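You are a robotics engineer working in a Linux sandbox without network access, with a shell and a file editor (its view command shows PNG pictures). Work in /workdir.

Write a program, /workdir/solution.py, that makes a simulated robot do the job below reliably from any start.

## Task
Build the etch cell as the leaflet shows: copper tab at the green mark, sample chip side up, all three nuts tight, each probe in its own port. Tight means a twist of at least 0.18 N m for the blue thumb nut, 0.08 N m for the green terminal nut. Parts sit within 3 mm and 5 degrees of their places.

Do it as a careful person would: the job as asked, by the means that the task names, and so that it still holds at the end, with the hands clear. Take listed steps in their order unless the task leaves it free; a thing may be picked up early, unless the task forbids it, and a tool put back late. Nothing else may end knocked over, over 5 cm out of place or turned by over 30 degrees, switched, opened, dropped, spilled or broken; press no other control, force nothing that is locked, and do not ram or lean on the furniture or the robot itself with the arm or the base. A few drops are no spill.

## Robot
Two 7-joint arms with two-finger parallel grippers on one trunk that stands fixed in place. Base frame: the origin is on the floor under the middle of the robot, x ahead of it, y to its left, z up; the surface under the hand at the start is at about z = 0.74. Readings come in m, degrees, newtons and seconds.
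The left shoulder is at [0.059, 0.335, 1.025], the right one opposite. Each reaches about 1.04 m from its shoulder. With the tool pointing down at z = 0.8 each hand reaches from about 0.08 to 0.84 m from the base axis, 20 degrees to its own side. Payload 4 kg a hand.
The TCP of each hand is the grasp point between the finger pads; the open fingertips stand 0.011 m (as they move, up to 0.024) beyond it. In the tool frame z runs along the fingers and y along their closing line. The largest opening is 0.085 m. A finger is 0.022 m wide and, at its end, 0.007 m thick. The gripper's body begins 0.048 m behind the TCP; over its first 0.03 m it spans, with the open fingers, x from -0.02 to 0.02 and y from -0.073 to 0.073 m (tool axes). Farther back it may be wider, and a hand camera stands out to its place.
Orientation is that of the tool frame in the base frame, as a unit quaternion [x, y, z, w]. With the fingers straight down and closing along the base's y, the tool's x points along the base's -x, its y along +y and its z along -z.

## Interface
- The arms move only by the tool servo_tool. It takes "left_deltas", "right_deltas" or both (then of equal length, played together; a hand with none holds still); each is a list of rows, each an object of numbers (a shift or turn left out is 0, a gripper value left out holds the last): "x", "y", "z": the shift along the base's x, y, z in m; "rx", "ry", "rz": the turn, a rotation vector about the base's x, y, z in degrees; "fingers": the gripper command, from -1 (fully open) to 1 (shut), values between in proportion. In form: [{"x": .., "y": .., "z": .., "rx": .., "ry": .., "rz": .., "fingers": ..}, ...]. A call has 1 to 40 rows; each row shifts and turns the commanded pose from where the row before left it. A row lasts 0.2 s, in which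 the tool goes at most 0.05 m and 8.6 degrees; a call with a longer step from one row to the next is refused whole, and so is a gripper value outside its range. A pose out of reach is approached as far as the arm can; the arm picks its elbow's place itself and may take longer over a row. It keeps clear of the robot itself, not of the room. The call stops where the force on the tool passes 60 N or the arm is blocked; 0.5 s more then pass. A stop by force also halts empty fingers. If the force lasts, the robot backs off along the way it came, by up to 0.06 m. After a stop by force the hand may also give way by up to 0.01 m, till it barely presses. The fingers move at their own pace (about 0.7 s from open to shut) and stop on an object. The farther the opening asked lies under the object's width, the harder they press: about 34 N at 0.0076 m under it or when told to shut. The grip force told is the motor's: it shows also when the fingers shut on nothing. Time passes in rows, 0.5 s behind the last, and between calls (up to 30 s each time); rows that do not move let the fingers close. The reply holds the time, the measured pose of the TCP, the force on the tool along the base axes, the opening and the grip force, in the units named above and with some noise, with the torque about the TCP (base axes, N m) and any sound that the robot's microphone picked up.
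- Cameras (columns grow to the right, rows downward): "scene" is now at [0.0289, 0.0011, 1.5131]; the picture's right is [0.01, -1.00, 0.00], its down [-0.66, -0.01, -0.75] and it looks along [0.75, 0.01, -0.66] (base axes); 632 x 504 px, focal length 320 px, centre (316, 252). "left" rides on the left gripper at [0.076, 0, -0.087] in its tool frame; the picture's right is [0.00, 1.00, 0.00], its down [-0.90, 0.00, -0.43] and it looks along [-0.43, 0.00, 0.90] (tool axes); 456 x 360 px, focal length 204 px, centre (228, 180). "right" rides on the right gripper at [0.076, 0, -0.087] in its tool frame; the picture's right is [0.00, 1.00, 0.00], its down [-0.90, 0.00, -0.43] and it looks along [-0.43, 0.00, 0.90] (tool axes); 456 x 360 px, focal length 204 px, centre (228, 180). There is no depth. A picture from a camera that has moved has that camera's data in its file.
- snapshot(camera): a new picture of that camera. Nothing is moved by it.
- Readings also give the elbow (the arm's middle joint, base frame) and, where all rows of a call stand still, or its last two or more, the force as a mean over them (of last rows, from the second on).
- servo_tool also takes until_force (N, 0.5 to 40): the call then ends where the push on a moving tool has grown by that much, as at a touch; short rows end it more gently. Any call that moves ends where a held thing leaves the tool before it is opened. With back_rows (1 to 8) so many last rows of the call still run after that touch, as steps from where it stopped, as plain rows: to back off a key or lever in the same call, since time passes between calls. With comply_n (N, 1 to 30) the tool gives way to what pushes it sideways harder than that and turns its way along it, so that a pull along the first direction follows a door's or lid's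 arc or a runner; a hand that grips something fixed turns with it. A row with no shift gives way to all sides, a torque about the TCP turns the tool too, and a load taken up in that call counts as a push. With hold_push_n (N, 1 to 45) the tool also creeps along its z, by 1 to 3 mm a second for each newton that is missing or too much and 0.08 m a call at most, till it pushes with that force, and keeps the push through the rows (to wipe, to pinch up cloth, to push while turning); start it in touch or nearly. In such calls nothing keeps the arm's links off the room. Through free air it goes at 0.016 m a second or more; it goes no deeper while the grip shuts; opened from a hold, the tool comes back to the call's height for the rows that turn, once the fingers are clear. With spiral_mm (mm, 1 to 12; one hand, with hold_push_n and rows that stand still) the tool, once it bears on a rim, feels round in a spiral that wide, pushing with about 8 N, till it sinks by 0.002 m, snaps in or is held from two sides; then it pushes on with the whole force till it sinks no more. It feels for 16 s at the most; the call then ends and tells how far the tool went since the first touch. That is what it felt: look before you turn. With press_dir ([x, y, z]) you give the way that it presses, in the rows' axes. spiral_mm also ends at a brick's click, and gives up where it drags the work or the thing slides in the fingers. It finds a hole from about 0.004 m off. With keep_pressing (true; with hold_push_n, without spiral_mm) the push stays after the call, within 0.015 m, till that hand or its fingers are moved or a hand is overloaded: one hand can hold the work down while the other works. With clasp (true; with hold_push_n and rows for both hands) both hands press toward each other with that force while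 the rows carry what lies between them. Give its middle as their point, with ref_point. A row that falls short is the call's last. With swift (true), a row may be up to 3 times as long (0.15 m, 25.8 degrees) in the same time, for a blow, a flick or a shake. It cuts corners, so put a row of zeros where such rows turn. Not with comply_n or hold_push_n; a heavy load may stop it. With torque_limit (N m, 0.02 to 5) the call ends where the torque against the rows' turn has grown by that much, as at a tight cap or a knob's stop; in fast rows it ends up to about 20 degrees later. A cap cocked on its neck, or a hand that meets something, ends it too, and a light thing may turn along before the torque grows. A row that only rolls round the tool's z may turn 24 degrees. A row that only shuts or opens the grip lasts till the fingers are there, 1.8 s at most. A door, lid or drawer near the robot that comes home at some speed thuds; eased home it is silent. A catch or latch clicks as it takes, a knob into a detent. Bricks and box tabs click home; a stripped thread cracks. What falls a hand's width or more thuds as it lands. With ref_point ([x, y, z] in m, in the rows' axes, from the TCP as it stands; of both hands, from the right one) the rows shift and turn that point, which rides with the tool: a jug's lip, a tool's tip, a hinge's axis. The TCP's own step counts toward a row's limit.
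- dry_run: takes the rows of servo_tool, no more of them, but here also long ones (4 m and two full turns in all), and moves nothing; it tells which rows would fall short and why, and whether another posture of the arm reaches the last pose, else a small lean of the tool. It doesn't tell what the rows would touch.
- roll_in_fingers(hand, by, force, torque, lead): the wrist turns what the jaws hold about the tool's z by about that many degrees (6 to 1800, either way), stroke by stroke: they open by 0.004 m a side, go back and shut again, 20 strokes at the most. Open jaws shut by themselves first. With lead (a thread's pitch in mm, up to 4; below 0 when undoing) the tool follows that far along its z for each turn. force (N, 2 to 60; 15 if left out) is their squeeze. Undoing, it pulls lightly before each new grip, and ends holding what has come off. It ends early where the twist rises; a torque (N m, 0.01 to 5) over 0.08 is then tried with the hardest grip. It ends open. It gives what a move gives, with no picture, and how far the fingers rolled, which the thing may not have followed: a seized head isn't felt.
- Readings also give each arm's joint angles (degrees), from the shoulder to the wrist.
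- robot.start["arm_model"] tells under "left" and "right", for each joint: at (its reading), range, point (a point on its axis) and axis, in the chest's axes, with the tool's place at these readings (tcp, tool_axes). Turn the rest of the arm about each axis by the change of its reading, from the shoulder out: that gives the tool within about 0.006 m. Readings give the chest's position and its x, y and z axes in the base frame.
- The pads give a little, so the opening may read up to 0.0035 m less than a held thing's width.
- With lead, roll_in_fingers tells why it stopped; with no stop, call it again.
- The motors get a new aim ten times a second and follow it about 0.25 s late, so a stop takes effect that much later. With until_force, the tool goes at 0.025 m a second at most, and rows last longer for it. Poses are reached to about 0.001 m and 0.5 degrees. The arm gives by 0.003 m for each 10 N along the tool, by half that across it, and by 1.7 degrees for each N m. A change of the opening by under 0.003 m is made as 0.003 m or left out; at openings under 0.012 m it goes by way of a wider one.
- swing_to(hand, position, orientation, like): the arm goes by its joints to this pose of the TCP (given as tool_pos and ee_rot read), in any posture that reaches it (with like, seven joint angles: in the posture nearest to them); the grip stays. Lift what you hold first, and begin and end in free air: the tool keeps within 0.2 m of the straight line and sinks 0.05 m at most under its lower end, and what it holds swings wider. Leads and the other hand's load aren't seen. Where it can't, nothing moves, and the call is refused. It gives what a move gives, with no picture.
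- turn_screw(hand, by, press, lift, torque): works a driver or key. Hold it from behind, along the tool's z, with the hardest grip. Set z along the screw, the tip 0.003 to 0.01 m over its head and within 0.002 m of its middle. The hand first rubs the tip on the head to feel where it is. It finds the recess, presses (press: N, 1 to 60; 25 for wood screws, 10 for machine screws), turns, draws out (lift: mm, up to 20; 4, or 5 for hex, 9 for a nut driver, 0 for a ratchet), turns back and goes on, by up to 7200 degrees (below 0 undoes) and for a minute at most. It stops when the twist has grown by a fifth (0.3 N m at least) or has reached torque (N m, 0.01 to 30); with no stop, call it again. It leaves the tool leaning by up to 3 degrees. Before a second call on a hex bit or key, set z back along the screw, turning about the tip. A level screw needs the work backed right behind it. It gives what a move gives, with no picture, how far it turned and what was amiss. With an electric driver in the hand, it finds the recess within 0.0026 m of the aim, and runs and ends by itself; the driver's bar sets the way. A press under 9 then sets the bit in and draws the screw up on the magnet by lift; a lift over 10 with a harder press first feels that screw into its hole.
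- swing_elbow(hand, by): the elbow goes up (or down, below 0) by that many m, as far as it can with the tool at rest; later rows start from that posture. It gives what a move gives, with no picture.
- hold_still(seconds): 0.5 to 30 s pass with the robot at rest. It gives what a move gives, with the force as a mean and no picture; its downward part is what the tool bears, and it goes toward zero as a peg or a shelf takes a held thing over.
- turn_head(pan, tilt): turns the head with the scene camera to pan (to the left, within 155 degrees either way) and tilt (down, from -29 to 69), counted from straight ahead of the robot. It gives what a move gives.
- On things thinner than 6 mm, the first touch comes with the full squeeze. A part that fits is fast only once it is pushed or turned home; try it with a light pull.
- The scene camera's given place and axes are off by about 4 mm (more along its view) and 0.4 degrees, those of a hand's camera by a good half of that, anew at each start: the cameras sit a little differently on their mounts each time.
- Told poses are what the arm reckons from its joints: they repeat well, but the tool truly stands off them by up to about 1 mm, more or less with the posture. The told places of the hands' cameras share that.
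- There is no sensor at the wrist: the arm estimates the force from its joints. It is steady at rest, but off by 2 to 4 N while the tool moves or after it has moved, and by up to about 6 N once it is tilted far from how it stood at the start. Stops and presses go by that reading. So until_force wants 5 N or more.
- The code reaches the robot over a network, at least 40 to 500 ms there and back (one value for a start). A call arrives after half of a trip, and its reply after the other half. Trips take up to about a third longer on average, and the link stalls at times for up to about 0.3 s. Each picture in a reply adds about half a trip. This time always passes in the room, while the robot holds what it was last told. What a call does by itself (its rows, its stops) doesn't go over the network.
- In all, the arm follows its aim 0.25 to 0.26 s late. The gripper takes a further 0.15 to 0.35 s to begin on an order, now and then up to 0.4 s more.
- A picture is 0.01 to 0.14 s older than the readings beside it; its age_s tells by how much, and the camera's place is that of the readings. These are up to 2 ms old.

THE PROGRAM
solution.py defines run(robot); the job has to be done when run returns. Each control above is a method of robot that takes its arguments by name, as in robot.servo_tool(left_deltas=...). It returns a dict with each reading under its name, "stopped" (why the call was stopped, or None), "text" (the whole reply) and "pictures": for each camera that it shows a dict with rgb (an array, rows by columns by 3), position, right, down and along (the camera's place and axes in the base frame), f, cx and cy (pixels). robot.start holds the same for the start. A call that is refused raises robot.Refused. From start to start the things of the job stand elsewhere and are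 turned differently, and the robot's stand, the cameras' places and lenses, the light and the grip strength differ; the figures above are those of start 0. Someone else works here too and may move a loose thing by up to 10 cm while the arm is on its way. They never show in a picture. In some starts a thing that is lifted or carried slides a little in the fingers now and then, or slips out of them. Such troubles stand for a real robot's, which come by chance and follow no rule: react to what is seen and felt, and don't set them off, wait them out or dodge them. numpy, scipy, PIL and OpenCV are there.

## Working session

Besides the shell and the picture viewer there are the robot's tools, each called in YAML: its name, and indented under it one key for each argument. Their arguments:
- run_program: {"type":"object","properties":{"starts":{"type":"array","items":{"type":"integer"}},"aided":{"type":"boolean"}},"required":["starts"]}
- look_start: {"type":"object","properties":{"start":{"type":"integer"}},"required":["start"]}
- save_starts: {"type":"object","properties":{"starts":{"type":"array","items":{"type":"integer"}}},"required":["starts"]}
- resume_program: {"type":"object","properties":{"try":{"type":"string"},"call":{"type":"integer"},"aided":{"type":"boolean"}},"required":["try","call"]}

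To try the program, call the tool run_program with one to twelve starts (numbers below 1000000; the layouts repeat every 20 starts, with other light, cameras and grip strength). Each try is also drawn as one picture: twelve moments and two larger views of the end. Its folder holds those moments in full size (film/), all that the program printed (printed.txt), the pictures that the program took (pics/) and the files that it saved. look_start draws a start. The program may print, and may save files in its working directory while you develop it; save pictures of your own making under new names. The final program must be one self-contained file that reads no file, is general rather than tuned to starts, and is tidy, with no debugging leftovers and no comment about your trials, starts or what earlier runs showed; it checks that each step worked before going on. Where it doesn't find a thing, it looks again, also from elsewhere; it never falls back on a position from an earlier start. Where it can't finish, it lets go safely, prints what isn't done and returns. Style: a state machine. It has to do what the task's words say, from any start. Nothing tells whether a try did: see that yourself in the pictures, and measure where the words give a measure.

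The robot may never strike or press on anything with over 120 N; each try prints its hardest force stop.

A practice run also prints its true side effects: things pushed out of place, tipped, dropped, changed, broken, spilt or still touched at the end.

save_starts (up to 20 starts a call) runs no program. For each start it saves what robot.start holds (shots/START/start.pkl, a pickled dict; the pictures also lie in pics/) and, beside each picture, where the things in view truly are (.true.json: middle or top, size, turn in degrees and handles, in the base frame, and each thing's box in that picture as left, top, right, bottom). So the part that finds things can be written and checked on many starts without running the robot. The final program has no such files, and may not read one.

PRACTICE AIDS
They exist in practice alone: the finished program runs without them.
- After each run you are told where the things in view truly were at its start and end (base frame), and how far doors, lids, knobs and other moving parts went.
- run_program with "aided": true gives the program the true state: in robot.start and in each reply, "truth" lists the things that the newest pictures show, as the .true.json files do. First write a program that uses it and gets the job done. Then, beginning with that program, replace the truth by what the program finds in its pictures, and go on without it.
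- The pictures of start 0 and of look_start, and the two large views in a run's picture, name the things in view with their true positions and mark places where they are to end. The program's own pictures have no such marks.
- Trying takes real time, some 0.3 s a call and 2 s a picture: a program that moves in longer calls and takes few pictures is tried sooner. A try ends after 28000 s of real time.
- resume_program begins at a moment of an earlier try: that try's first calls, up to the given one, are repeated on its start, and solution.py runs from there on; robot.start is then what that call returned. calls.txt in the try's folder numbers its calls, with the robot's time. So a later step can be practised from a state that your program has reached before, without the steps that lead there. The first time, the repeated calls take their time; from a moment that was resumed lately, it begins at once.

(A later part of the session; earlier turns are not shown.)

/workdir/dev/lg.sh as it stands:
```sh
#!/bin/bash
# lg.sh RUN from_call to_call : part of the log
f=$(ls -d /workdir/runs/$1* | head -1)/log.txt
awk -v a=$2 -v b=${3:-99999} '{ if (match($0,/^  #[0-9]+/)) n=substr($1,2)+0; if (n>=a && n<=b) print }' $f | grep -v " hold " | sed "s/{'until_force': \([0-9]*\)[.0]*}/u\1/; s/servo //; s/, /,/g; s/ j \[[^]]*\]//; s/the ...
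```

```bash
cd /workdir; sed -n 314,414p src/b_vision.py
```

```text
        weights = weights + weight
    return np.float32(weights > 0), *(total / np.maximum(weights, 1e-12))


def slab_candidates(kind, views, z, count=4):
    """Rough poses of a slab whose underside is near z, by matching its outline in a top view."""
    cell = 4.0
    outline = kind.outlines[0]
    xs, ys = (np.arange(low - 60, high + 60, cell) for low, high in zip(*WORKSPACE))
    valid, match, xx, xy, yy = top_view(kind, views, z + outline.z, xs, ys)
    local, normals, *_ = edge_samples(kind)
    on_outline = (local[:, 2] == outline.z) & (np.abs(normals).max(axis=1) == 1)
    local, normals = local[on_outline], normals[on_outline]
    inside = local - (3 if kind is BODY else 8) * normals
    half = int(np.abs(local[:, :2]).max() * 1.45 / cell) + 2

    def mean_over(image, points, yaw):
        kernel = np.zeros((2 * half + 1,) * 2, np.float32)
        cells = np.int32(np.round(carry(level((0, 0, 0), yaw), points)[:, :2] / cell)) + half
        np.add.at(kernel, (cells[:, 1], cells[:, 0]), 1 / len(points))
        seen, total = (cv2.filter2D(a, -1, kernel, borderType=cv2.BORDER_CONSTANT) for a in (valid, image * valid))
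        return (total / np.maximum(seen, 0.6)).clip(0)

    best, best_yaw = np.zeros(valid.shape), np.zeros(valid.shape)
    for yaw in np.arange(0, 360 // len(kind.turns), 4):
        score = mean_over(match, inside, yaw)
        for axis, power in ((0, 0.4), (1, 0.8)):
            c, s, _ = heading(yaw + 90 * axis)
            across = (c * c * xx + 2 * c * s * xy + s * s * yy).clip(0)
            edge = np.float32(np.clip((np.sqrt(across) - np.sqrt((xx + yy - across).clip(0))) / 18, 0, 1))
            score = score * mean_over(edge, local[np.abs(normals[:, axis]) == 1], yaw) ** power
        best_yaw[score > best] = yaw
        best = np.maximum(best, score)
    poses = []
    while len(poses) < count and best.max() > 0.15:
        row, column = np.unravel_index(best.argmax(), best.shape)
        poses.append(level((xs[column], ys[row], z), best_yaw[row, column]))
        cv2.circle(best, (int(column), int(row)), int(kind.width / 2 / cell), 0, -1)
    return poses


def in_workspace(point):
    return bool(np.all(point[:2] > WORKSPACE[0]) and np.all(point[:2] < WORKSPACE[1]))


# ---------------------------------------------------------------------------------------------
# Finding round parts by drawing them into the picture
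# ---------------------------------------------------------------------------------------------

def patches(view, colour):
    """The middle and the area of each patch of a colour."""
    _, _, stats, middles = cv2.connectedComponentsWithStats(view.mask(colour))
    return [(middle, area) for middle, area in zip(middles[1:], stats[1:, cv2.CC_STAT_AREA]) if area >= 3]


def cover(pixels, corners, swell, blur):
    """How much of each pixel the convex hull of the corners covers, in a blurred picture."""
    hull = cv2.convexHull(np.float32(corners))[:, 0]
    outward = (np.roll(hull, -1, axis=0) - hull)[:, ::-1] * np.float32((1, -1))
    outward /= np.maximum(norm(outward, axis=1, keepdims=True), 1e-6)
    distance = (outward @ pixels.T - np.sum(outward * hull, axis=1, keepdims=True)).max(axis=0)
    return 0.5 - 0.5 * np.tanh((distance - np.float32(swell)) / np.float32(blur))


class Window:
    """The pixels on and round a part, and the background that they would show without it."""

    def __init__(self, kind, pose, view, blur, others):
        self.view, self.blur = view, np.hypot(1.2 * blur, 1.1)
        eye = carry(inv(pose), view.eye)[2]
        self.shapes = []        # the walls and faces as convex shapes, the farthest first
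        for diameter, bottom, top in kind.drums_toward(eye):
            middle = carry(pose, [(0, 0, (bottom + top) / 2)])
            if top < kind.high and screened(view.eye, middle, others, 0)[0]:
                continue
            face = top if 2 * eye > bottom + top else bottom
            self.shapes += [np.vstack([circle(diameter / 2, z) for z in (bottom, top)]), circle(diameter / 2, face)]
            bore = circle(kind.bore / 2, face)
        if kind.bore:
            self.shapes.append(bore)

        part = np.zeros(view.free.shape, np.uint8)
        for shape in self.shapes:
            cv2.fillConvexPoly(part, cv2.convexHull(np.int32(np.round(view.project(carry(pose, shape))))), 1)
        left, top, width, height = cv2.boundingRect(part)
        left, top = max(left - 16, 0), max(top - 16, 0)
        area = np.s_[top:top + height + 32, left:left + width + 32]
        rgb, free, part = view.rgb[area], view.free[area], part[area]
        part = part | (grown(part, 6) & view.mask(kind.colour)[area])
        outside = free * (1 - grown(part, 2))
        background = sum(share * cv2.GaussianBlur(np.dstack([rgb * outside[..., None], outside]), (0, 0), reach)
                         for share, reach in ((1, 1), (1e-3, 6)))
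        background = background[..., :3] / np.maximum(background[..., 3:], 1e-12)
        change = cv2.GaussianBlur((rgb - background) * (free * grown(part, 2))[..., None], (0, 0), blur)
        use = grown(part, int(1.5 + blur)) * free > 0
        if blur > 1.5:
            use[::2] = use[:, ::2] = False
        self.pixels = np.float32(np.argwhere(use)[:, ::-1] + (left, top))
        self.background = cv2.GaussianBlur(background, (0, 0), blur)[use]
        self.colours = self.background + change[use]
```

```bash
cd /workdir; cat src/e_world.py
```

```text
# ---------------------------------------------------------------------------------------------
# What is where
# ---------------------------------------------------------------------------------------------

# The quality from which a fit is believed. Standing probes show only their heads, and the black one little contrast.
GOOD_SLAB, GOOD_ROUND, GOOD_FALLEN, GOOD_PROBE, GOOD_BLACK_PROBE = 0.72, 0.8, 0.75, 0.65, 0.35


def believed(kind, fit, expected=False):
    """Whether the fit is good enough; less will do where the part was expected."""
    if isinstance(kind, Slab):
        good = GOOD_SLAB
    elif tilt_of(fit.pose) > 50:
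        good = GOOD_FALLEN
    else:
        good = GOOD_BLACK_PROBE if kind is BLACK_PROBE else GOOD_PROBE if kind in PROBES else GOOD_ROUND
    return fit.quality > good * (0.75 if expected else 1) and underside(kind, fit.pose) > TABLE_Z - 6


def inside(point, thing):
    """Whether the point lies well within the thing's outline, and well under its top."""
    x, y, z = carry(inv(thing.pose), point)
    return any(min(box.length / 2 - abs(x - box.x), box.width / 2 - abs(y - box.y), box.top - z) > 7 for box in thing.kind.boxes)


class World:
    def __init__(self):
        self.base, self.plate_tray, self.cell_tray = Thing(BASE), Thing(PLATE_TRAY), Thing(CELL_TRAY)
        self.parts = [Thing(step.kind) for step in STEPS]
        self.refuted = []       # parts that seemed to be somewhere, but were not found there from close by

    def things(self, but=None):
        """All things whose places are known."""
        things = [self.base, self.plate_tray, self.cell_tray, Thing(LEAFLET, self.cell_tray.pose), *self.parts]
        return [thing for thing in things if thing.pose is not None and thing is not but]

    def screens(self, but=None):
        """The things that can hide others."""
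        return [thing for thing in self.things(but) if thing.kind is not LEAFLET]

    def top(self, but=None):
        return max((carry(thing.pose, thing.kind.hull())[:, 2].max() for thing in self.screens(but)), default=TABLE_Z)

    def host(self, step):
        return next(thing for thing in (self.base, *self.parts) if thing.kind.name == step.host.name)

    def seat(self, step, like=None):
        """Where the step's part belongs; of the ways round that it may lie, the one nearest to a given pose."""
        seat = self.host(step).pose @ frame(step.seat)
        if like is None:
            return seat
        if isinstance(step.kind, Round):
            return level(seat[:3, 3], yaw_of(like))
        return max((seat @ level((0, 0, 0), turn) for turn in step.kind.turns), key=lambda pose: pose[:3, 0] @ like[:3, 0])

    def move_base(self, pose):
        for thing in self.parts:
            if thing.seated:
                thing.pose = pose @ inv(self.base.pose) @ thing.pose
        self.base.pose = pose

    # Searching pictures

    def find_base(self, views):
        """Finds the base anywhere, and tells its ends apart by the green mark."""
        fits = [fit_edges(BASE, pose, views, (10, 10, 3, 0, 0, 5)) for pose in slab_candidates(BASE, views, TABLE_Z)]
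        mark = np.array(list(product(np.linspace(-15, 15, 7), (-72, -70), (20,))))
        for fit in sorted(fits, key=lambda f: -f.quality):
            for pose in (fit.pose, fit.pose @ level((0, 0, 0), 180)):
                green = np.concatenate([GREEN.match(view.colours(carry(pose, mark))) for view in views])
                if fit.quality > 0.55 and green.sum() > max(5, 0.3 * len(green)):
                    self.move_base(pose)
                    return True
        return False

    def find_trays(self, views):
        """Finds the trays on either side of the base; their fittings stand at the far end."""
        for pose in reversed(slab_candidates(CELL_TRAY, views, TABLE_Z)):
            tray = self.plate_tray if pose[1, 3] > self.base.pose[1, 3] else self.cell_tray
            fit = fit_edges(tray.kind, pose if pose[0, 1] > 0 else pose @ level((0, 0, 0), 180), views, (10, 10, 0, 0, 0, 5))
            if fit.quality > 0.5:
                tray.pose = fit.pose

    def find_all(self, views):
        """Finds the trays and the loose parts. A probe that wasn't seen is first sought in a free slot of the rack."""
        self.find_trays(views)
        loose = [thing for thing in self.parts if not thing.seated]
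        for thing in loose:
            thing.pose = None
        for thing in sorted(loose, key=lambda thing: (isinstance(thing.kind, Round), thing.kind is not BODY)):
            (self.find_in_slots if thing.kind in PROBES else self.find)(thing, views)
        for thing in loose:
            if thing.kind in PROBES and thing.pose is None:
                thing.pose = next((slot for slot in self.slots() if not self.taken(thing.kind, slot)), None)

    def slots(self):
        """Where a probe may stand: in the rack, or in a port of the lid."""
        rack = [] if self.cell_tray.pose is None else [self.cell_tray.pose @ frame((x, RACK.y, RACK.top - 44)) for x in RACK_X]
        return rack + [self.seat(step) for step in STEPS if step.kind in PROBES and self.host(step).seated]

    def find(self, thing, views):
        """Looks for a loose part anywhere in the pictures; returns whether it was found."""
        kind, thing.pose = thing.kind, None
        if isinstance(kind, Slab):
            return self.find_slab(thing, views)
        if kind in PROBES and self.find_in_slots(thing, views):
            return True
        guesses = (centred_at(kind, point) for z in (755, 790, 850) for point in round_candidates(kind, views, z))
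        guesses = sorted((guess for guess in guesses if not self.taken(kind, guess)), key=lambda guess: self.doubts(kind, guess))
        return self.accept(thing, (self.fit(thing, guess, views) for guess in guesses))

    def find_slab(self, thing, views):
        """Looks for a slab on the table and the trays first, then higher up on the cell."""
        def merit(fit):
            return fit.quality - 0.1 * self.doubts(thing.kind, fit.pose)

        fits = []
        for z in range(12, 100, 20):
            tier = [self.fit(thing, guess, views) for guess in slab_candidates(thing.kind, views, TABLE_Z + z)]
            fits += [fit for fit in tier if self.plausible(thing.kind, fit)]
            if any(merit(fit) > 0.83 for fit in fits):
                break
        return self.accept(thing, sorted(fits, key=merit, reverse=True))

    def doubts(self, kind, pose):
        """How often such a part was sought there in vain."""
        return sum(other.kind is kind and apart(other.pose, pose) < 30 for other in self.refuted)

    def find_in_slots(self, thing, views):
        fits = [self.fit_in_slot(thing, slot, views) for slot in self.slots()]
        return self.accept(thing, sorted(fits, key=lambda fit: -fit.quality))

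    def accept(self, thing, fits):
        """Gives the thing the pose of the first plausible fit; returns whether there was one."""
        thing.pose = next((fit.pose for fit in fits if self.plausible(thing.kind, fit)), None)
        return thing.pose is not None

    def plausible(self, kind, fit):
        afloat = isinstance(kind, Round) and room_among(self.things(), carry(raised(fit.pose, -15), kind.hull())) > 3
        return believed(kind, fit) and in_workspace(fit.pose[:3, 3]) and not afloat and not self.taken(kind, fit.pose)

    def taken(self, kind, pose):
        """Whether a part at this pose would be inside something, or where another part of its sort is."""
        point = middle_of(kind, pose)
        return any(inside(point, thing) for thing in self.things() if isinstance(thing.kind, Slab)) or any(
            isinstance(other.kind, type(kind)) and norm(middle_of(other.kind, other.pose) - point) < 11
            for other in self.parts if other.pose is not None)

    def fit(self, thing, guess, views):
        """Fits a loose part that is within a centimetre of the guess."""
        kind, others = thing.kind, self.screens(but=thing)
        if isinstance(kind, Slab):
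            fit = best_of(fit_slab(side, guess, views, [other for other in others if other.kind is BODY])
                          for side in (LID_SIDES if kind in LID_SIDES else [kind]))
            return Fit(self.rested(kind, fit.pose), fit.quality)
        point = middle_of(kind, guess)
        for slot in self.slots() if kind in PROBES else ():
            if norm((slot[:3, 3] - point)[:2]) < 40 and believed(kind, fit := self.fit_in_slot(thing, slot, views)):
                return fit
        views = nearest_views(views, point, others)
        fit = fit_any_way_up(kind, point, views, others) if views else Fit(guess, 0.0)
        return Fit(self.rested(kind, fit.pose), fit.quality)

    def fit_in_slot(self, thing, slot, views):
        kind, others = thing.kind, [other for other in self.screens() if other.kind not in PROBES]
        views = nearest_views(views, middle_of(kind, slot), others)
        return confirmed(kind, fit_round(kind, slot, views, (3, 3, 0, 0, 0, 0), others), views)

    @staticmethod
    def rested(kind, pose):
        """The pose, set level on the table, a tray's floor or its rails if it is all but there."""
        axis = pose[:3, 2]
        for way, slack in ((UP, 1.5), (-UP, 8), (heading(bearing(axis)), 12)):
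            turn = turn_onto(axis, way)
            if norm(turn) < slack:
                pose = turned(pose, turn, middle_of(kind, pose))
                gap = min((TABLE_Z + floor - underside(kind, pose) for floor in (0, TRAY_FLOOR, RAIL_TOP)), key=abs)
                return raised(pose, gap) if abs(gap) < 3 else pose
        return pose

    # Following the cell

    def sight_cell(self, view, carried=(), doubt=3.0):
        """Measures the base anew, with what is on it; returns whether it was seen. doubt tells how far it may be off."""
        guess, others = at_height(self.base.pose, TABLE_Z), [*self.screens(but=self.base), *carried]
        fit = best_of(fit_edges(BASE, guess, [view], (doubt, doubt, 0.3, 0, 0, doubt / 3), spans, others, known=True)
                      for spans in (NARROW, WIDE)[:1 + (doubt > 1)])
        if believed(BASE, fit):
            self.move_base(fit.pose)
        return believed(BASE, fit)

    def sight_host(self, step, view, carried):
        """Measures where the part that guides this step lies within its play."""
        host = self.host(step)
        if host is not self.base:
            fit = fit_edges(host.kind, host.pose, [view], (0.4, 0.4, 0, 0, 0, 0.3), NARROW,
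                            [*self.screens(but=host), *carried])
            if believed(host.kind, fit):
                host.pose = fit.pose

    def fit_in_seat(self, step, thing, views, height=0.0):
        """The part's fit if it is seen this high over the step's seat; else None."""
        kind, place, others = step.kind, raised(self.seat(step), height), self.screens(but=thing)
        if isinstance(kind, Slab):
            fit = fit_edges(kind, place, views, (1, 1, 3, 1, 2, 1), others=[t for t in others if t.kind in PROBES])
        else:
            fit = fit_edges(FILLED_WINDOW if kind is CHIP else kind, place, views, (1, 1, 3, 3, 3, 0), (4, *NARROW), others)
        there = believed(kind, fit, expected=True) and norm((fit.pose - place)[:3, 3]) < 3 and tilt_of(fit.pose) < 5
        return fit if there else None

    def sight_on_stud(self, step, thing, views):
        """Whether a nut is seen on its stud, screwed down or not."""
        fits = [fit for share in (0, 0.5, 1) if (fit := self.fit_in_seat(step, thing, views, share * step.thread.length))]
        if fits:
            thing.pose = best_of(fits).pose
        return bool(fits)

    def sight_seated(self, step, thing, views):
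        """Whether the part is seen in the step's seat. If so, it takes on the seat's axes, whichever way round it lies."""
        fit, seat = self.fit_in_seat(step, thing, views), self.seat(step)
        if fit is None or step.kind is CHIP and not shows_chip(seat, views):
            return False
        if step.kind is LID and lid_side(raised(seat, 3), views) is OVERTURNED_LID:
            return False
        thing.kind, thing.seated = step.kind, True
        thing.pose = at_height(level(fit.pose[:3, 3], yaw_of(fit.pose)), seat[2, 3])
        return True
```

```bash
cd /workdir; cat src/f_job.py | head -300
```

```text
# ---------------------------------------------------------------------------------------------
# The job
# ---------------------------------------------------------------------------------------------

class State(Enum):
    SURVEY = auto()
    NEXT_STEP = auto()
    LOCATE = auto()
    SEARCH = auto()
    CHOOSE = auto()
    DRAG = auto()
    PICK = auto()
    SET_DOWN = auto()
    ALIGN = auto()
    INSERT = auto()
    TIGHTEN = auto()
    CHECK = auto()
    INSPECT = auto()
    RECOVER = auto()
    FINISH = auto()
    DONE = auto()


SURVEY_PLACES = ((540, 40), (640, 190), (540, 330), (640, 450))     # for the left hand; mirrored for the right
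SURVEY_ROLLS = (90, 170, 240, 40)       # each new sweep looks from another side
MOST_TROUBLES = 10                      # in one step


class Job:
    def __init__(self, robot):
        self.link = Link(robot)
        self.hands = [Hand(self.link, name) for name in ("left", "right")]
        self.hand = self.hands[0]
        self.world = World()
        self.state = State.SURVEY
        self.done = {}          # the part that each finished step has put in place
        self.step = STEPS[0]
        self.thing = None       # the part of the current step
        self.views = []         # the current hand's newest pictures of it
        self.plan = None
        self.to_seat = False    # whether the plan takes the part to its seat, not just to a better place
        self.held = None        # the part's pose in the tool's frame
        self.doubted = None     # where a part last seemed to be gone as the hand came to take it
        self.outdated = True    # whether the whole table has to be looked at anew
        self.troubles, self.detours = Counter(), Counter()      # for each step
        self.fumbles = 0        # picks in a row that did not get hold of the part
        self.drags = 0          # since a part was last taken
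        self.misses = 0         # tries to feed the held part onto its guide
        self.sweeps = 0

    def run(self):
        while self.state is not State.DONE:
            self.state = self.advance()

    def advance(self):
        try:
            return getattr(self, self.state.name.lower())()
        except Trouble as trouble:
            self.troubles[self.step] += 1
            print(f"{self.step.kind.name}: {trouble}")
            return State.RECOVER if self.troubles[self.step] < MOST_TROUBLES else State.FINISH

    # Helpers for moving and looking

    def use(self, hand):
        """Makes this the working hand, with the other one out of its way."""
        if hand is not self.hand:
            self.rise()
            self.views = []
        self.hand = hand
        for other in self.hands:
            if other is not hand:
                other.park()

    def clear_height(self):
        """The height of the TCP at which the hand, with what it holds, passes over everything."""
        if self.held is None:
            return self.world.top() + 45
        return self.world.top(but=self.thing) + 15 + max(30, carry(self.held, self.thing.kind.hull())[:, 2].max())

    def rise(self):
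        if self.hand.pose[2, 3] < self.clear_height() - 3:
            self.hand.move(at_height(self.hand.pose, self.clear_height()))

    def look_from(self, pose):
        self.hand.travel(pose, self.clear_height(), step=45.0 if self.held is None else 28.0)
        return self.hand.look()

    def look_at(self, point, distance):
        """Two pictures of the point, from the sides where least stands in the way. Each new try varies them."""
        distance, others = max(distance, self.clear_height() - point[2]), self.world.screens(but=self.thing)
        change = 20 * ((self.troubles[self.step] + self.detours[self.step] + 1) % 3 - 1)
        poses = [self.hand.facing(point, distance, roll + change) for roll in (165, 85, 235, 45)]
        poses.sort(key=lambda pose: hidden_share((pose @ CAMERA_IN_TOOL)[:3, 3], point, others) // 0.2)
        self.rise()
        self.hand.set_fingers(WIDEST)
        self.views = [self.look_from(pose) for pose in poses[:2]]

    def sweep(self, hand, nearer=0):
        """Pictures of the hand's half of the table."""
        self.use(hand)
        hand.set_fingers(WIDEST)
        roll = SURVEY_ROLLS[self.sweeps % len(SURVEY_ROLLS)]
        return [self.look_from(hand.upright(np.array((x - nearer, hand.side * y, 950.0)), roll)) for x, y in SURVEY_PLACES]

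    def calibrate_hand(self):
        hand, base = self.hand, self.world.base.pose
        fit = calibrate([self.look_from(hand.upright(base[:3, 3] + 160 * UP, roll)) for roll in (30, 100, 170, 240)], base)
        if fit.quality < 0.7:
            hand.mount[:] = 0
            raise Trouble(f"the {hand.name} camera could not be calibrated")
        hand.height_error, hand.calibrated = fit.pose[2, 3] - TABLE_Z, True
        self.world.move_base(at_height(fit.pose, TABLE_Z))

    def sight_cell(self, view):
        if not self.world.sight_cell(view, self.carried(view)):
            self.outdated = True
            raise Trouble("the base is not where it was")

    # Helpers for the held part

    def carried(self, view):
        """What the hand held in this view."""
        return [] if self.held is None else [Thing(self.thing.kind, view.tool @ self.held)]

    def sight_before_pick(self, view):
        """Makes sure that the part is still there, if this view can tell."""
        thing, kind, others = self.thing, self.thing.kind, self.world.screens(but=self.thing)
        if isinstance(kind, Slab):
            fit = fit_edges(kind, thing.pose, [view], (3, 3, 0, 0, 0, 2))
        elif hidden_share(view.eye, middle_of(kind, thing.pose), others) > 0.2:
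            return
        elif tilt_of(thing.pose) < 50:
            fit = fit_round(kind, thing.pose, [view], (3, 3, 0, 0, 0, 0), others)
        else:
            fit, middle = fit_patch(kind, thing.pose, [view], (2, 2, 2, 0, 0, 0)), middle_of(kind, thing.pose)
            seen = view.on_plane(view.project(middle_of(kind, fit.pose)), middle[2])       # one picture tells no depth
            fit.pose = shifted(thing.pose, seen - middle)
        if believed(kind, fit, expected=True) and apart(fit.pose, thing.pose) < 4:
            thing.pose = self.plan.start = at_height(between(fit.pose, thing.pose, 0.5), thing.pose[2, 3])
        elif self.doubted is None or norm(self.doubted - middle_of(kind, thing.pose)) > 3:
            # If it is then found at the same place again, it is this view that fails.
            self.doubted = middle_of(kind, thing.pose)
            raise Trouble("it is no longer where it was seen")

    def check_hold(self):
        if not self.hand.holds(self.thing.kind.width):
            raise Trouble("it is no longer in the fingers")

    def sight_held(self, view, doubt=0.6):
        """The held part's pose by a picture. doubt tells how far along the pads it may sit from where it is taken to."""
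        self.check_hold()
        kind, before = self.thing.kind, view.tool @ self.held
        plumb = np.degrees(np.arctan2(-view.tool[2, 0], -view.tool[2, 2]))      # a part slides downward between the pads
        pads = view.tool @ frame((fingertip(kind.width) - grip_band(kind)[1]) * UP, (0, plumb, 0))
        slab = isinstance(kind, Slab)
        sigma = (4, 0.4, 3, 0.5, 4, 0.4) if slab else (doubt, 0.2, 0, 0, 0, 0)
        fit = fit_edges(kind, before, [view], sigma, axes=pads, known=True)
        moved = not slab and norm((fit.pose - before)[:3, 3]) > doubt + 0.8
        if moved or not believed(kind, fit):
            # One picture hardly tells a round part's depth, so that is only left free once it seems to have slid.
            sigma = (4, 0.4, 4, 0.5, 6, 0.4) if slab else (doubt, 0.2, 4, 0, 4, 0)
            slid = best_of(fit_edges(kind, shifted(before, z * pads[:3, 2]), [view], sigma, axes=pads, known=True)
                           for z in (0, 4, -4, 8))
            fit = slid if slid.quality >= fit.quality + (0 if moved else 0.1) else fit
        if believed(kind, fit, expected=True):
            return fit.pose
        if kind in PROBES:      # it shows little of itself, and its port can be felt for
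            return before
        raise Trouble("it does not sit in the fingers as it should")

    def measure_held(self, view, doubt=0.6):
        self.held = inv(view.tool) @ self.sight_held(view, doubt)

    def caught(self):
        """Whether the held part has caught on something, and been pushed up in the fingers."""
        view, hull = self.hand.look(), self.thing.kind.hull()
        return (carry(self.sight_held(view), hull) - carry(view.tool @ self.held, hull))[:, 2].max() > 2.2

    def release(self):
        if self.held is not None:
            self.thing.pose, self.held = self.hand.pose @ self.held, None
        self.hand.set_fingers(self.thing.kind.width + 2 * FINGER_GAP)
        self.hand.feel(raised(self.hand.pose, 12), 4)

    def over_seat(self, height):
        """The tool's pose that has the held part at this height over its seat."""
        goal = self.world.seat(self.step, like=self.plan.goal)
        if self.step.thread:
            tool = goal @ self.plan.grip
            return shifted(tool, goal[:3, 3] + height * UP - (tool @ self.held)[:3, 3])
        return raised(goal, height) @ inv(self.held)

    def height_over_seat(self):
        return (self.hand.pose @ self.held - self.world.seat(self.step))[2, 3]

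    def missed(self, again=True):
        """Backs off the guide, to try again or to put the part back and take it anew."""
        self.misses += 1
        self.hand.feel(at_height(self.hand.pose, self.over_seat(self.step.entry + 10)[2, 3]), 3, force=25)
        if self.misses > 3 or not again:
            raise Trouble("it does not go in")
        return State.ALIGN

    def seated(self, step, thing, views):
        """Whether the pictures show the part in this step's seat; if so, the step is done."""
        if not self.world.sight_seated(step, thing, views):
            return False
        self.done[step] = thing
        return True

    # Helpers for planning

    def seat_target(self):
        step = self.step
        seat = raised(self.world.seat(step, like=self.thing.pose), step.drop)
        # Only from above can the camera tell where a probe's tip is.
        pitches = IN_LINE if step.thread else CAMERA_ABOVE if step.kind in PROBES else ANY_PITCH
        return Target(spun(seat) if isinstance(step.kind, Round) else [seat], step.entry - step.drop, step.lowest_tips, pitches)

    def spot_targets(self):
        """Ways to set the part down in front of the base, the most useful first."""
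        kind = self.thing.kind
        spot = free_spot(self.world.base.pose, self.world.things(but=self.thing), 110 if isinstance(kind, Slab) else 60)
        upright = level((*spot, TABLE_Z), yaw_of(self.world.base.pose))
        if isinstance(kind, Slab):      # a slanting grip, whose fingertips stand out under the slab, has to let go early
            flat = [Target([upright @ level(gap * UP, turn + side * off) for turn in kind.turns for side in (-1, 1)],
                           lowest_tips=TIP_GAP - gap) for gap in (0, 4) for off in (0, 45, 90)]
            return [Target(tipping(kind, upright, lean)) for lean in (120, 110) if kind is OVERTURNED_LID] + flat
        lying = centred_at(kind, np.array((*spot, TABLE_Z + kind.width / 2)), 90)
        return [Target(spun(upright))] * (kind not in PROBES) + [Target([
            turned(lying, way * UP, middle_of(kind, lying)) @ level((0, 0, 0), over)
            for way in (60, 90, 120, 240, 270, 300) for over in (0, 180)])]

    def can_go_straight(self):
        """Whether the part lies so that its pose in the fingers will be known well enough for its seat."""
        kind, pose = self.thing.kind, self.thing.pose
        if kind in PROBES and abs(tilt_of(pose) - 90) < 0.1:
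            return part_room(self.world.things(but=self.thing), kind, pose) > 3     # so it rests on nothing else
        return kind is COPPER or tilt_of(pose) < 8 and kind is not OVERTURNED_LID

    def plan_move(self):
        """Finds the best way to the part's seat or, failing that, to a better place; returns whether there is one."""
        direct = [self.seat_target()] if self.can_go_straight() else []
        hands = sorted(self.hands, key=lambda hand: hand is not self.hand)
        for gap, target, hand in product((FINGER_GAP, CRAMPED_GAP), direct + self.spot_targets(), hands):
            for plan in islice(plan_moves(self.thing, target, [hand], self.world.things(but=self.thing), gap), 12):
                self.use(hand)
                take, leave = plan.start @ plan.grip, plan.goal @ plan.grip
                if hand.can_follow([take, raised(take, LIFT), raised(leave, target.entry + 15), leave]):
                    self.plan, self.to_seat, self.thing.pose = plan, target in direct, plan.start
                    return True
        return False

    def count_detour(self):
        self.detours[self.step] += 1
        if self.detours[self.step] % 6 == 0:
            raise Trouble("it does not get any nearer to its seat")

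    # States

    def survey(self):
        """Finds the things of the job, and calibrates both cameras on the base."""
        world, views = self.world, []
        if self.thing is None:
            for hand in self.hands:
                hand.park()
        for hand in self.hands:
            views += self.sweep(hand)
            found = world.find_base(views)
            if found and not hand.calibrated:
                self.calibrate_hand()
        self.sweeps += 1
        if not found:
            raise Trouble("the base was not seen")
        for hand in self.hands:
            if not hand.calibrated:
                self.use(hand)
                self.calibrate_hand()
        world.find_all(views)
        self.outdated = False
        return State.NEXT_STEP

    def next_step(self):
        step = next((step for step in STEPS if step not in self.done), None)
        if step is None:
            return State.INSPECT
        self.step, seat = step, self.world.seat(step)
        loose = [thing for thing in self.world.parts if thing.kind.name == step.kind.name and thing not in self.done.values()]
        self.thing = min(loose, key=lambda thing: np.inf if thing.pose is None else apart(thing.pose, seat))
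        return State.LOCATE

    def locate(self):
        """Looks at the part from two sides, close by."""
        step, thing, world = self.step, self.thing, self.world
        if thing.pose is None:
            return State.SEARCH
        point, seat = middle_of(thing.kind, thing.pose), world.seat(step)
```

```bash
cd /workdir; cat src/f_job.py | tail -n +301; cd dev; ./lg.sh 031_start85 0 400 170 | head -70
```

```text
        self.use(min(self.hands, key=lambda hand: (max(norm((point - hand.shoulder)[:2]), 690), norm(seat[:3, 3] - hand.shoulder))))
        self.look_at(point, 125 if isinstance(thing.kind, Slab) else 100)
        if apart(thing.pose, seat) < 25:
            self.sight_cell(self.views[-1])
            if step.thread and world.sight_on_stud(step, thing, self.views):
                return State.TIGHTEN
            if not step.thread and self.seated(step, thing, self.views):
                return State.NEXT_STEP
        thing.seated = False
        fit = world.fit(thing, thing.pose, self.views)
        if not believed(thing.kind, fit):
            world.refuted.append(replace(thing))
            return State.SEARCH
        thing.pose = fit.pose
        if step.kind is LID:
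            thing.kind = lid_side(thing.pose, self.views)
        if step.thread and norm((middle_of(thing.kind, thing.pose) - world.seat(step)[:3, 3])[:2]) < 10:
            return State.TIGHTEN        # so near to the stud, it can only be on it
        return State.CHOOSE

    def search(self):
        """Looks for the part in the newest pictures, then all over the table."""
        print(f"{self.step.kind.name}: looking for it")
        self.count_detour()
        if self.views and self.world.find(self.thing, self.views):
            return State.LOCATE
        views = []
        self.sweeps += 1
        for hand in sorted(self.hands, key=lambda hand: hand is not self.hand):
            views += self.sweep(hand, nearer=130 * (self.sweeps % 2))
            if self.world.find(self.thing, views):
                return State.LOCATE
        raise Trouble("it is nowhere to be seen")

    def choose(self):
        upright_probe = self.thing.kind in PROBES and tilt_of(self.thing.pose) < 45
        if (self.fumbles < 2 or upright_probe) and self.plan_move():
            return State.PICK
        if upright_probe:
            raise Trouble("no way was found to take it")
        return State.DRAG

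    def drag(self):
        """Draws a part that the fingers can't get round into the open, under their tips."""
        obstacles = self.world.things(but=self.thing)
        lengths, enough = ((20,), 20) if self.drags < 2 else ((40, 20), 6)
        shifts = [shift for length in lengths for shift in drag_shifts(self.thing, obstacles, length, enough)[:3]]
        self.fumbles, self.drags = 0, self.drags + 1
        for hand, tool, shift in islice(plan_drags(self.thing, shifts, self.hands, obstacles), 20):
            self.use(hand)
            if hand.can_follow([raised(tool, LIFT), tool, shifted(tool, shift)]):
                break
        else:
            raise Trouble("no way was found to take it")
        hand.set_fingers(0)
        hand.travel(raised(tool, 25), self.clear_height())
        if not hand.feel(raised(tool, 5), 4):
            raise Trouble("the fingers met something on the way down")
        hand.feel(raised(tool, -5), 1, force=5)
        hand.drag(shift)
        self.thing.pose = shifted(self.thing.pose, 0.7 * shift)
        self.rise()
        self.count_detour()
        return State.LOCATE

    def pick(self):
        hand, thing, kind, grip = self.hand, self.thing, self.thing.kind, self.plan.grip
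        hand.set_fingers(kind.width + 2 * self.plan.gap)
        self.sight_before_pick(self.look_from(raised(thing.pose @ grip, 32)))
        goal = thing.pose @ grip
        self.fumbles += 1
        if not (hand.feel(raised(goal, 5), 4) and hand.feel(goal, 1.5)) and hand.pose[2, 3] > goal[2, 3] + 1.5:
            raise Trouble("the fingers met something on the way down")
        hand.set_fingers(0)
        if not hand.holds(kind.width):
            raise Trouble("the fingers did not get hold of it")
        self.fumbles = self.drags = self.misses = 0
        # The fingers centre the part and turn it square to their pads.
        off = inv(goal) @ hand.pose
        self.held = inv(grip @ frame((off[0, 3], 0, off[2, 3]), (0, turn_between(np.eye(4), off)[1], 0)))
        hand.move(raised(hand.pose, LIFT), step=14)
        self.measure_held(hand.look(), doubt=1.5)
        return State.ALIGN if self.to_seat else State.SET_DOWN

    def set_down(self):
        self.measure_held(self.look_from(raised(self.plan.goal, 25) @ inv(self.held)))
        self.lower(self.plan.goal)
        self.release()
        thing = self.thing
        if thing.kind is OVERTURNED_LID and tilt_of(thing.pose) > 90:       # let go of, it tips over
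            thing.kind, thing.pose = LID, at_height(level(carry(thing.pose, LID.height * UP), yaw_of(thing.pose)), TABLE_Z)
        self.count_detour()
        return State.LOCATE

    def lower(self, place):
        """Lowers the held part to a place, or till it touches."""
        goal = place @ inv(self.held)
        if self.hand.feel(raised(goal, 5), 3):
            self.hand.feel(goal, 1)
        elif self.thing.kind in PROBES and tilt_of(place) < 8:
            self.hand.spiral()

    def align(self):
        """Brings the part just over its guide, measuring both in the same pictures."""
        hand, step = self.hand, self.step
        goal = self.over_seat(step.entry + 8)
        goal, base = at_height(goal, max(goal[2, 3], self.clear_height())), self.world.base.pose
        if step.kind in (RING, THUMB_NUT) and (inv(base) @ hand.pose)[0, 3] * step.seat[0] < 0:
            # A small part goes to the far stud in front of the open body, not over it.
            hand.travel(shifted(goal, base[:3, :3] @ (-step.seat[0], -120, 0)), self.clear_height(), step=28.0)
        if step.kind is COPPER:     # it is held off its middle, so the ends of the base may not show from right over it
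            self.world.sight_cell(view := self.look_from(shifted(goal, 60 * goal[:3, 0])), self.carried(view))
        view = self.look_from(goal)
        self.measure_held(view)
        steep = tilt_of(view.tool @ DOWN) < 35      # else the camera sees too little of the cell to measure it
        if steep:
            self.sight_cell(view)
            self.world.sight_host(step, view, self.carried(view))
        for height in (6, 4.5, 3, 2):
            if not hand.feel(self.over_seat(step.entry + height), 4):
                return self.missed()
            view = hand.look()
            self.check_hold()
            if steep:
                self.world.sight_cell(view, self.carried(view), doubt=0.5)      # from this near, its ends may not show
                self.world.sight_host(step, view, self.carried(view))
            points = carry(self.held, step.kind.hull())
            errors = carry(view.tool, points) - carry(self.over_seat(step.entry + height), points)
            if norm(errors[:, :2], axis=1).max() < step.play:
                break
        return State.INSERT

    def insert(self):
        """Feeds the part onto its guide, looks whether it has caught on it, and lowers it to its seat."""
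        hand, step = self.hand, self.step
        end = step.thread.length if step.thread else step.drop
        first = max(step.entry - 7, end)
        hand.feel(self.over_seat(first), 1.2)
        if step.kind in PROBES and self.height_over_seat() > first + 2:
            hand.spiral()
            if self.height_over_seat() > first:
                return self.missed()
            self.release()
            return State.CHECK
        if self.caught():
            return self.missed(again=isinstance(step.kind, Slab))
        if self.height_over_seat() > first + 2:
            return self.missed()
        if first < end + 4 or hand.feel(self.over_seat(end + 3), 3, force=9):
            hand.feel(self.over_seat(end - 2 * bool(step.thread)), 1)
        if self.height_over_seat() > end + 2 and step.kind not in PROBES:      # a probe that binds slides home once let go
            return self.missed()
        if step.thread:
            return State.TIGHTEN
        self.release()
        return State.CHECK

    def tighten(self):
        """Screws the nut down till the twist is reached, and again till it turns no further."""
        if self.held is None:
            self.reach_round_nut()
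        hand, thing, thread = self.hand, self.thing, self.step.thread
        thing.pose, thing.seated, self.held = hand.pose @ self.held, True, None
        lowest = raised(hand.pose, (self.world.seat(self.step) - thing.pose)[2, 3])
        back, forth = (self.roll_room(lowest, way) for way in (1, -1))
        cramped, back, forth = back + forth < 360, min(back, 55), min(forth, 55)
        start = turned(hand.pose, cramped * back * UP, lowest[:3, 3])
        turned_by, free, tight = 0.0, cramped, False
        while turned_by < 360 * (thread.length / thread.pitch + 2.5):
            here = at_height(start, max(start[2, 3] - thread.pitch * turned_by / 360, lowest[2, 3]))
            # Beside the cell's body the hand has room for short strokes only.
            if free and hand.stroke(here, back + forth, thing.kind.width, thread):
                turned_by += back + forth
                continue
            hand.set_fingers(thing.kind.width + 2 * FINGER_GAP)
            hand.move(here)
            was_tight, (rolled, tight) = tight, hand.screw(back + forth if cramped else 720, thread)
            turned_by += max(rolled, 20)
            if was_tight and tight and rolled < 60:     # the pads may ride over a corner of the knob before they bite
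                self.release()
                return State.CHECK
            free = cramped and not tight
        raise Trouble("it does not get tight")

    def roll_room(self, tool, way):
        """How far the hand, with the nut in its seat, can roll one way (1 is counterclockwise); 180 if all round."""
        things, width = self.world.things(but=self.thing), self.thing.kind.width
        return next((angle - 1 for angle in range(1, 181)
                     if hand_room(things, turned(tool, way * angle * UP, tool[:3, 3]), width) < 1.5), 180)

    def reach_round_nut(self):
        """Brings the open fingers round a nut that is already on its stud."""
        thing, seat = self.thing, self.world.seat(self.step)
        thing.pose = raised(seat, np.clip((middle_of(thing.kind, thing.pose) - middle_of(thing.kind, seat))[2], 0, self.step.thread.length))
        plans = plan_moves(thing, self.seat_target(), self.hands, self.world.things(but=thing))
        self.plan = next(plans, None)
        if self.plan is None:
            raise Trouble("no way was found to take it")
        self.use(self.plan.hand)
        self.hand.set_fingers(thing.kind.width + 2 * FINGER_GAP)
        goal = at_height(self.plan.goal, thing.pose[2, 3]) @ self.plan.grip
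        self.sight_cell(self.look_from(at_height(goal, self.clear_height())))
        if not self.hand.feel(at_height(self.world.seat(self.step, like=self.plan.goal), thing.pose[2, 3]) @ self.plan.grip, 3):
            raise Trouble("the fingers met something on the way down")
        self.held = inv(self.plan.grip)

    def check(self):
        """Looks whether the part is in its seat."""
        self.look_at(middle_of(self.step.kind, self.world.seat(self.step)), 100)
        self.world.sight_cell(self.views[-1])
        self.world.sight_host(self.step, self.views[-1], [])
        if not self.seated(self.step, self.thing, self.views):
            raise Trouble("it is not seen in its seat")
        return State.NEXT_STEP

    def inspect(self):
        """Looks over the finished cell; a probe that is no longer in its port is put there again."""
        ports = [step for step in STEPS if step.kind in PROBES]
        self.look_at(np.mean([middle_of(step.kind, self.world.seat(step)) for step in ports], axis=0), 100)
        self.sight_cell(self.views[-1])
        for step in ports:
            if not self.seated(step, self.done[step], self.views):
                self.done.pop(step).seated = False
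                raise Trouble(f"the {step.kind.name} is no longer in its port")
        return State.FINISH

    def empty_hand(self):
        """Puts back what the hand holds where it was taken from, and gets the hand clear."""
        hand = self.hand
        if self.held is not None and hand.holds(self.thing.kind.width):
            hand.travel(raised(self.plan.start @ inv(self.held), LIFT), self.clear_height(), step=28.0)
            self.lower(self.plan.start)
        elif self.held is not None:
            self.thing.pose, self.held = at_height(hand.pose @ self.held, TABLE_Z + TRAY_FLOOR), None
        if self.thing is not None and hand.pose[2, 3] < self.clear_height() - 3 or self.held is not None:
            self.release()
        self.rise()

    def recover(self):
        """Starts the step afresh; after repeated trouble, with a new look at the whole table."""
        self.empty_hand()
        return State.SURVEY if self.outdated or self.troubles[self.step] % 3 == 0 else State.NEXT_STEP

    def finish(self):
        """Leaves the hands empty and clear, and tells what isn't done."""
        for action in (self.empty_hand, *(hand.park for hand in self.hands)):
            try:
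                action()
            except Trouble as trouble:
                print(f"While getting clear: {trouble}")
        missing = [step.kind.name for step in STEPS if step not in self.done]
        print(f"Not done: {', '.join(missing)}." if missing else "The etch cell is built.")
        return State.DONE


def run(robot):
    Job(robot).run()
== SURVEY copper plate call 0 real 0
  #1 t3 swing l n0  pos [419.4,519.7,980.2] F [0.6,-0.5,2.3] open 85.1 gf 0 
  #2 t7 swing r n0  pos [419.9,-520.2,979.9] F [-0.1,0.3,1.2] open 85.1 gf 0 
  #3 t8 l n1  pos [420.2,520.0,980.1] F [0.8,0.0,1.8] open 85.1 gf 0 
  #4 t13 l n18  pos [539.8,40.0,949.4] F [1.3,1.6,2.7] open 85.1 gf 0 
  #7 t16 l n8  pos [640.0,190.6,949.7] F [0.4,-0.1,0.5] open 85.1 gf 0 
  #10 t20 l n7  pos [539.2,330.0,949.6] F [0.7,0.4,0.5] open 85.1 gf 0 
  #13 t24 l n7  pos [640.3,450.2,949.8] F [-0.3,0.3,2.4] open 85.1 gf 0 
    edge base [6,9,12,15] q0.96 [642.3 -23.4 742.3 y84.6 t0.0] d(0.21 3.71 2.26 | 0.0 0.0 0.6)
    edge base [6,9,12,15] q0.72 [886.7 19.0 735.7 y92.4 t0.0] d(2.59 -12.81 -4.25 | 0.0 0.0 0.4)
    edge base [6,9,12,15] q0.54 [686.7 67.8 735.9 y2.4 t0.0] d(8.69 -0.83 -4.08 | 0.0 0.0 -1.6)
    edge base [6,9,12,15] q0.36 [719.8 -28.8 743.1 y87.2 t0.0] d(-0.74 -1.85 3.15 | 0.0 0.0 -0.8)
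  #16 t33 l n21  pos [642.5,-23.4,902.6] F [-0.2,1.2,2.3] open 85.1 gf 0 
  #19 t38 l n15  pos [642.1,-23.2,902.3] F [0.6,0.7,2.1] open 85.1 gf 0 
  #22 t43 l n15  pos [642.7,-23.5,902.3] F [0.1,-1.0,2.8] open 85.1 gf 0 
  #25 t49 l n15  pos [642.6,-24.0,902.5] F [1.5,-0.6,3.3] open 85.1 gf 0 
    calibrate [-0.91 -1.29  2.77 -0.05 -0.03 -0.13] [643.4 -23.8 739.9 y-95.4 t0.0] q1.00
  #28 t60 swing l n0  pos [419.9,519.6,980.5] F [0.8,-0.2,1.6] open 85.1 gf 0 
  #29 t61 r n1  pos [420.1,-520.0,979.9] F [0.1,0.6,0.9] open 85.1 gf 0 
  #30 t66 r n18  pos [540.2,-39.9,949.3] F [0.1,-1.9,2.0] open 85.1 gf 0 
  #33 t70 r n8  pos [640.1,-189.8,949.8] F [-1.1,-0.1,0.5] open 85.1 gf 0 
  #36 t74 r n7  pos [539.8,-330.9,949.9] F [0.8,0.8,1.5] open 85.1 gf 0 
  #39 t77 r n7  pos [640.3,-449.2,949.9] F [0.4,0.3,1.0] open 85.1 gf 0 
    edge base [6,9,12,15,32,35,38,41] q0.76 [644.3 -23.8 738.7 y84.7 t0.0] d(0.06 1.76 -1.32 | 0.0 0.0 0.7)
    edge base [6,9,12,15,32,35,38,41] q0.34 [687.1 68.5 732.7 y4.2 t0.0] d(5.66 3.72 -7.33 | 0.0 0.0 -3.8)
    edge base [6,9,12,15,32,35,38,41] q0.42 [689.0 283.5 745.6 y92.0 t0.0] d(-4.41 1.20 5.62 | 0.0 0.0 0.0)
    edge base [6,9,12,15,32,35,38,41] q0.29 [570.5 260.7 741.7 y92.2 t0.0] d(0.56 -4.47 1.67 | 0.0 0.0 0.2)
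  #42 t86 r n20  pos [643.5,-23.3,898.2] F [-0.7,-1.0,1.2] open 85.1 gf 0 
  #45 t91 r n15  pos [643.7,-23.0,898.4] F [0.6,-0.1,0.2] open 85.1 gf 0 
  #48 t96 r n15  pos [643.7,-23.4,897.9] F [-0.1,-0.8,0.9] open 85.1 gf 0 
  #51 t102 r n15  pos [643.9,-23.0,898.4] F [0.1,-1.1,1.4] open 85.1 gf 0 
    calibrate [-1.04  1.36 -6.58 -0.09 -0.24 -0.  ] [643.3 -22.8 739.5 y-95.4 t0.0] q0.99
    edge plate tray [6,9,12,15,32,35,38,41] q0.39 [849.8 277.3 740.0 y-87.2 t0.0] d(-1.13 3.81 0.00 | 0.0 0.0 0.8)
    edge cell tray [6,9,12,15,32,35,38,41] q0.39 [800.4 -297.5 740.0 y-92.4 t0.0] d(1.39 2.44 0.00 | 0.0 0.0 -0.4)
    edge cell tray [6,9,12,15,32,35,38,41] q0.79 [640.3 -294.6 740.0 y-90.0 t0.0] d(-1.36 2.30 0.00 | 0.0 0.0 -2.0)
    edge plate tray [6,9,12,15,32,35,38,41] q0.78 [635.8 266.9 740.0 y-87.3 t0.0] d(1.16 1.78 0.00 | 0.0 0.0 0.7)
    edge white cell body [6,9,12,15,32,35,38,41] q0.93 [685.0 -294.5 748.6 y90.0 t0.0] d(1.39 -3.07 -3.38 | 0.0 0.0 -2.0)
    edge white cell body [6,9,12,15,32,35,38,41] q0.93 [685.1 -294.6 748.6 y90.0 t0.2] d(1.33 -3.16 -3.37 | -0.2 0.2 -2.0)
    edge white cell body [6,9,12,15,32,35,38,41] q0.93 [685.1 -294.6 748.6 y90.0 t0.2] d(-0.05 -0.09 0.01 | -0.2 0.2 -0.1)
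    edge white cell body [6,9,12,15,32,35,38,41] q0.19 [732.1 -109.9 753.5 y87.1 t0.0] d(-1.97 1.85 1.52 | 0.0 0.0 -0.9)
    edge white cell body [6,9,12,15,32,35,38,41] q0.23 [733.7 -107.8 753.8 y88.8 t4.6] d(0.20 0.34 1.79 | -2.2 -4.0 0.7)
    edge white cell body [6,9,12,15,32,35,38,41] q0.23 [732.3 -109.5 757.5 y88.1 t5.0] d(0.37 -0.17 4.03 | -3.8 -3.3 0.8)
    edge white cell body [6,9,12,15,32,35,38,41] q0.38 [799.2 -123.1 756.3 y85.3 t0.0] d(0.76 2.82 4.28 | 0.0 0.0 -2.7)
    edge white cell body [6,9,12,15,32,35,38,41] q0.43 [807.6 -124.0 753.2 y90.5 t7.4] d(0.23 -5.64 1.19 | -7.2 -1.4 2.4)
    edge white cell body [6,9,12,15,32,35,38,41] q0.41 [797.7 -123.0 756.0 y83.9 t2.2] d(-0.00 1.54 -0.28 | 2.0 -1.1 -1.4)
    edge white cell body [6,9,12,15,32,35,38,41] q0.44 [806.1 -118.6 750.4 y88.3 t13.1] d(-1.65 -3.92 -2.11 | -4.2 1.5 0.3)
    edge white cell body [6,9,12,15,32,35,38,41] q0.49 [814.0 -124.0 750.2 y91.1 t10.8] d(0.41 -11.95 -1.79 | -10.6 -1.6 2.9)
    edge white cell body [6,9,12,15,32,35,38,41] q0.43 [813.9 -137.0 741.4 y86.8 t13.1] d(-3.01 -12.37 -12.56 | -6.8 -2.9 -1.4)
    edge white cell body [6,9,12,15,32,35,38,41] q0.49 [830.0 -224.8 752.8 y87.1 t0.0] d(-0.79 -0.06 0.84 | 0.0 0.0 -0.9)
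    edge white cell body [6,9,12,15,32,35,38,41] q0.49 [830.9 -223.9 751.1 y88.3 t1.8] d(0.13 -0.92 -0.86 | 1.3 -1.2 0.3)
    edge white cell body [6,9,12,15,32,35,38,41] q0.49 [825.5 -223.3 758.1 y86.7 t1.3] d(1.24 4.65 5.28 | 1.3 -0.2 -0.4)
    edge white cell body [6,9,12,15,32,35,38,41] q0.36 [820.1 -211.1 763.5 y89.3 t10.2] d(8.29 10.34 8.99 | 0.6 3.8 1.3)
    edge white cell body [6,9,12,15,32,35,38,41] q0.51 [822.0 -222.6 772.6 y87.8 t5.5] d(1.13 8.05 20.62 | -4.9 2.5 -0.1)
    edge white cell body [6,9,12,15,32,35,38,41] q0.55 [834.6 -239.1 752.5 y80.5 t14.3] d(-8.00 -5.11 -2.28 | -0.7 0.2 -7.3)
    edge copper plate [6,9,12,15,32,35,38,41] q0.95 [591.0 265.1 756.5 y-87.3 t0.0] d(-1.02 1.06 4.49 | 0.0 0.0 0.7)
    edge copper plate [6,9,12,15,32,35,38,41] q0.96 [591.0 265.0 756.8 y-87.3 t0.7] d(-1.00 1.06 4.80 | 0.7 -0.3 0.7)
    edge copper plate [6,9,12,15,32,35,38,41] q0.96 [591.0 265.0 756.8 y-87.3 t0.7] d(0.02 0.01 0.32 | 0.6 -0.3 -0.0)
    edge copper plate [6,9,12,15,32,35,38,41] q0.59 [590.3 280.2 755.8 y-87.3 t0.0] d(3.79 0.19 3.82 | 0.0 0.0 0.7)
    edge copper plate [6,9,12,15,32,35,38,41] q0.57 [590.3 280.6 756.2 y-87.3 t2.7] d(3.41 0.17 4.19 | 2.6 -0.9 0.7)
    edge copper plate [6,9,12,15,32,35,38,41] q0.59 [590.4 279.7 756.2 y-87.3 t1.1] d(0.54 0.01 0.36 | 1.1 -0.2 -0.0)
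    edge copper plate [6,9,12,15,32,35,38,41] q0.96 [591.0 265.0 756.8 y-87.3 t0.7] d(17.28 0.37 0.34 | 0.7 13.7 0.6)
    edge copper plate [6,9,12,15,32,35,38,41] q0.61 [590.9 271.7 755.6 y-87.4 t8.9] d(12.35 0.47 3.62 | 8.9 -1.0 0.7)
    edge copper plate [6,9,12,15,32,35,38,41] q0.64 [590.8 273.0 756.6 y-87.2 t11.0] d(11.92 0.43 7.38 | 10.8 -13.8 2.1)
    edge copper plate [6,9,12,15,32,35,38,41] q0.58 [592.2 241.0 755.8 y-87.3 t0.0] d(3.11 2.08 3.84 | 0.0 0.0 0.7)
    edge copper plate [6,9,12,15,32,35,38,41] q0.60 [592.1 241.2 756.3 y-87.3 t1.8] d(2.89 2.04 4.28 | 1.7 0.2 0.7)
    edge copper plate [6,9,12,15,32,35,38,41] q0.60 [592.1 241.1 756.3 y-87.3 t1.7] d(-0.13 -0.04 0.47 | 1.7 -0.1 -0.0)
    edge copper plate [6,9,12,15,32,35,38,41] q0.54 [591.6 241.3 758.7 y-87.3 t11.0] d(2.01 1.53 6.14 | -10.8 14.7 2.1)
    edge copper plate [6,9,12,15,32,35,38,41] q0.55 [591.6 241.6 759.4 y-87.3 t13.7] d(2.43 1.48 7.41 | -13.7 1.2 0.9)
    edge copper plate [6,9,12,15,32,35,38,41] q0.48 [591.5 242.1 761.0 y-87.3 t19.9] d(2.00 1.47 9.50 | -19.8 -11.7 -1.4)
    edge copper plate [6,9,12,15,32,35,38,41] q0.46 [592.7 228.3 756.7 y-87.3 t0.0] d(-0.31 -1.25 4.70 | 0.0 0.0 0.7)
```

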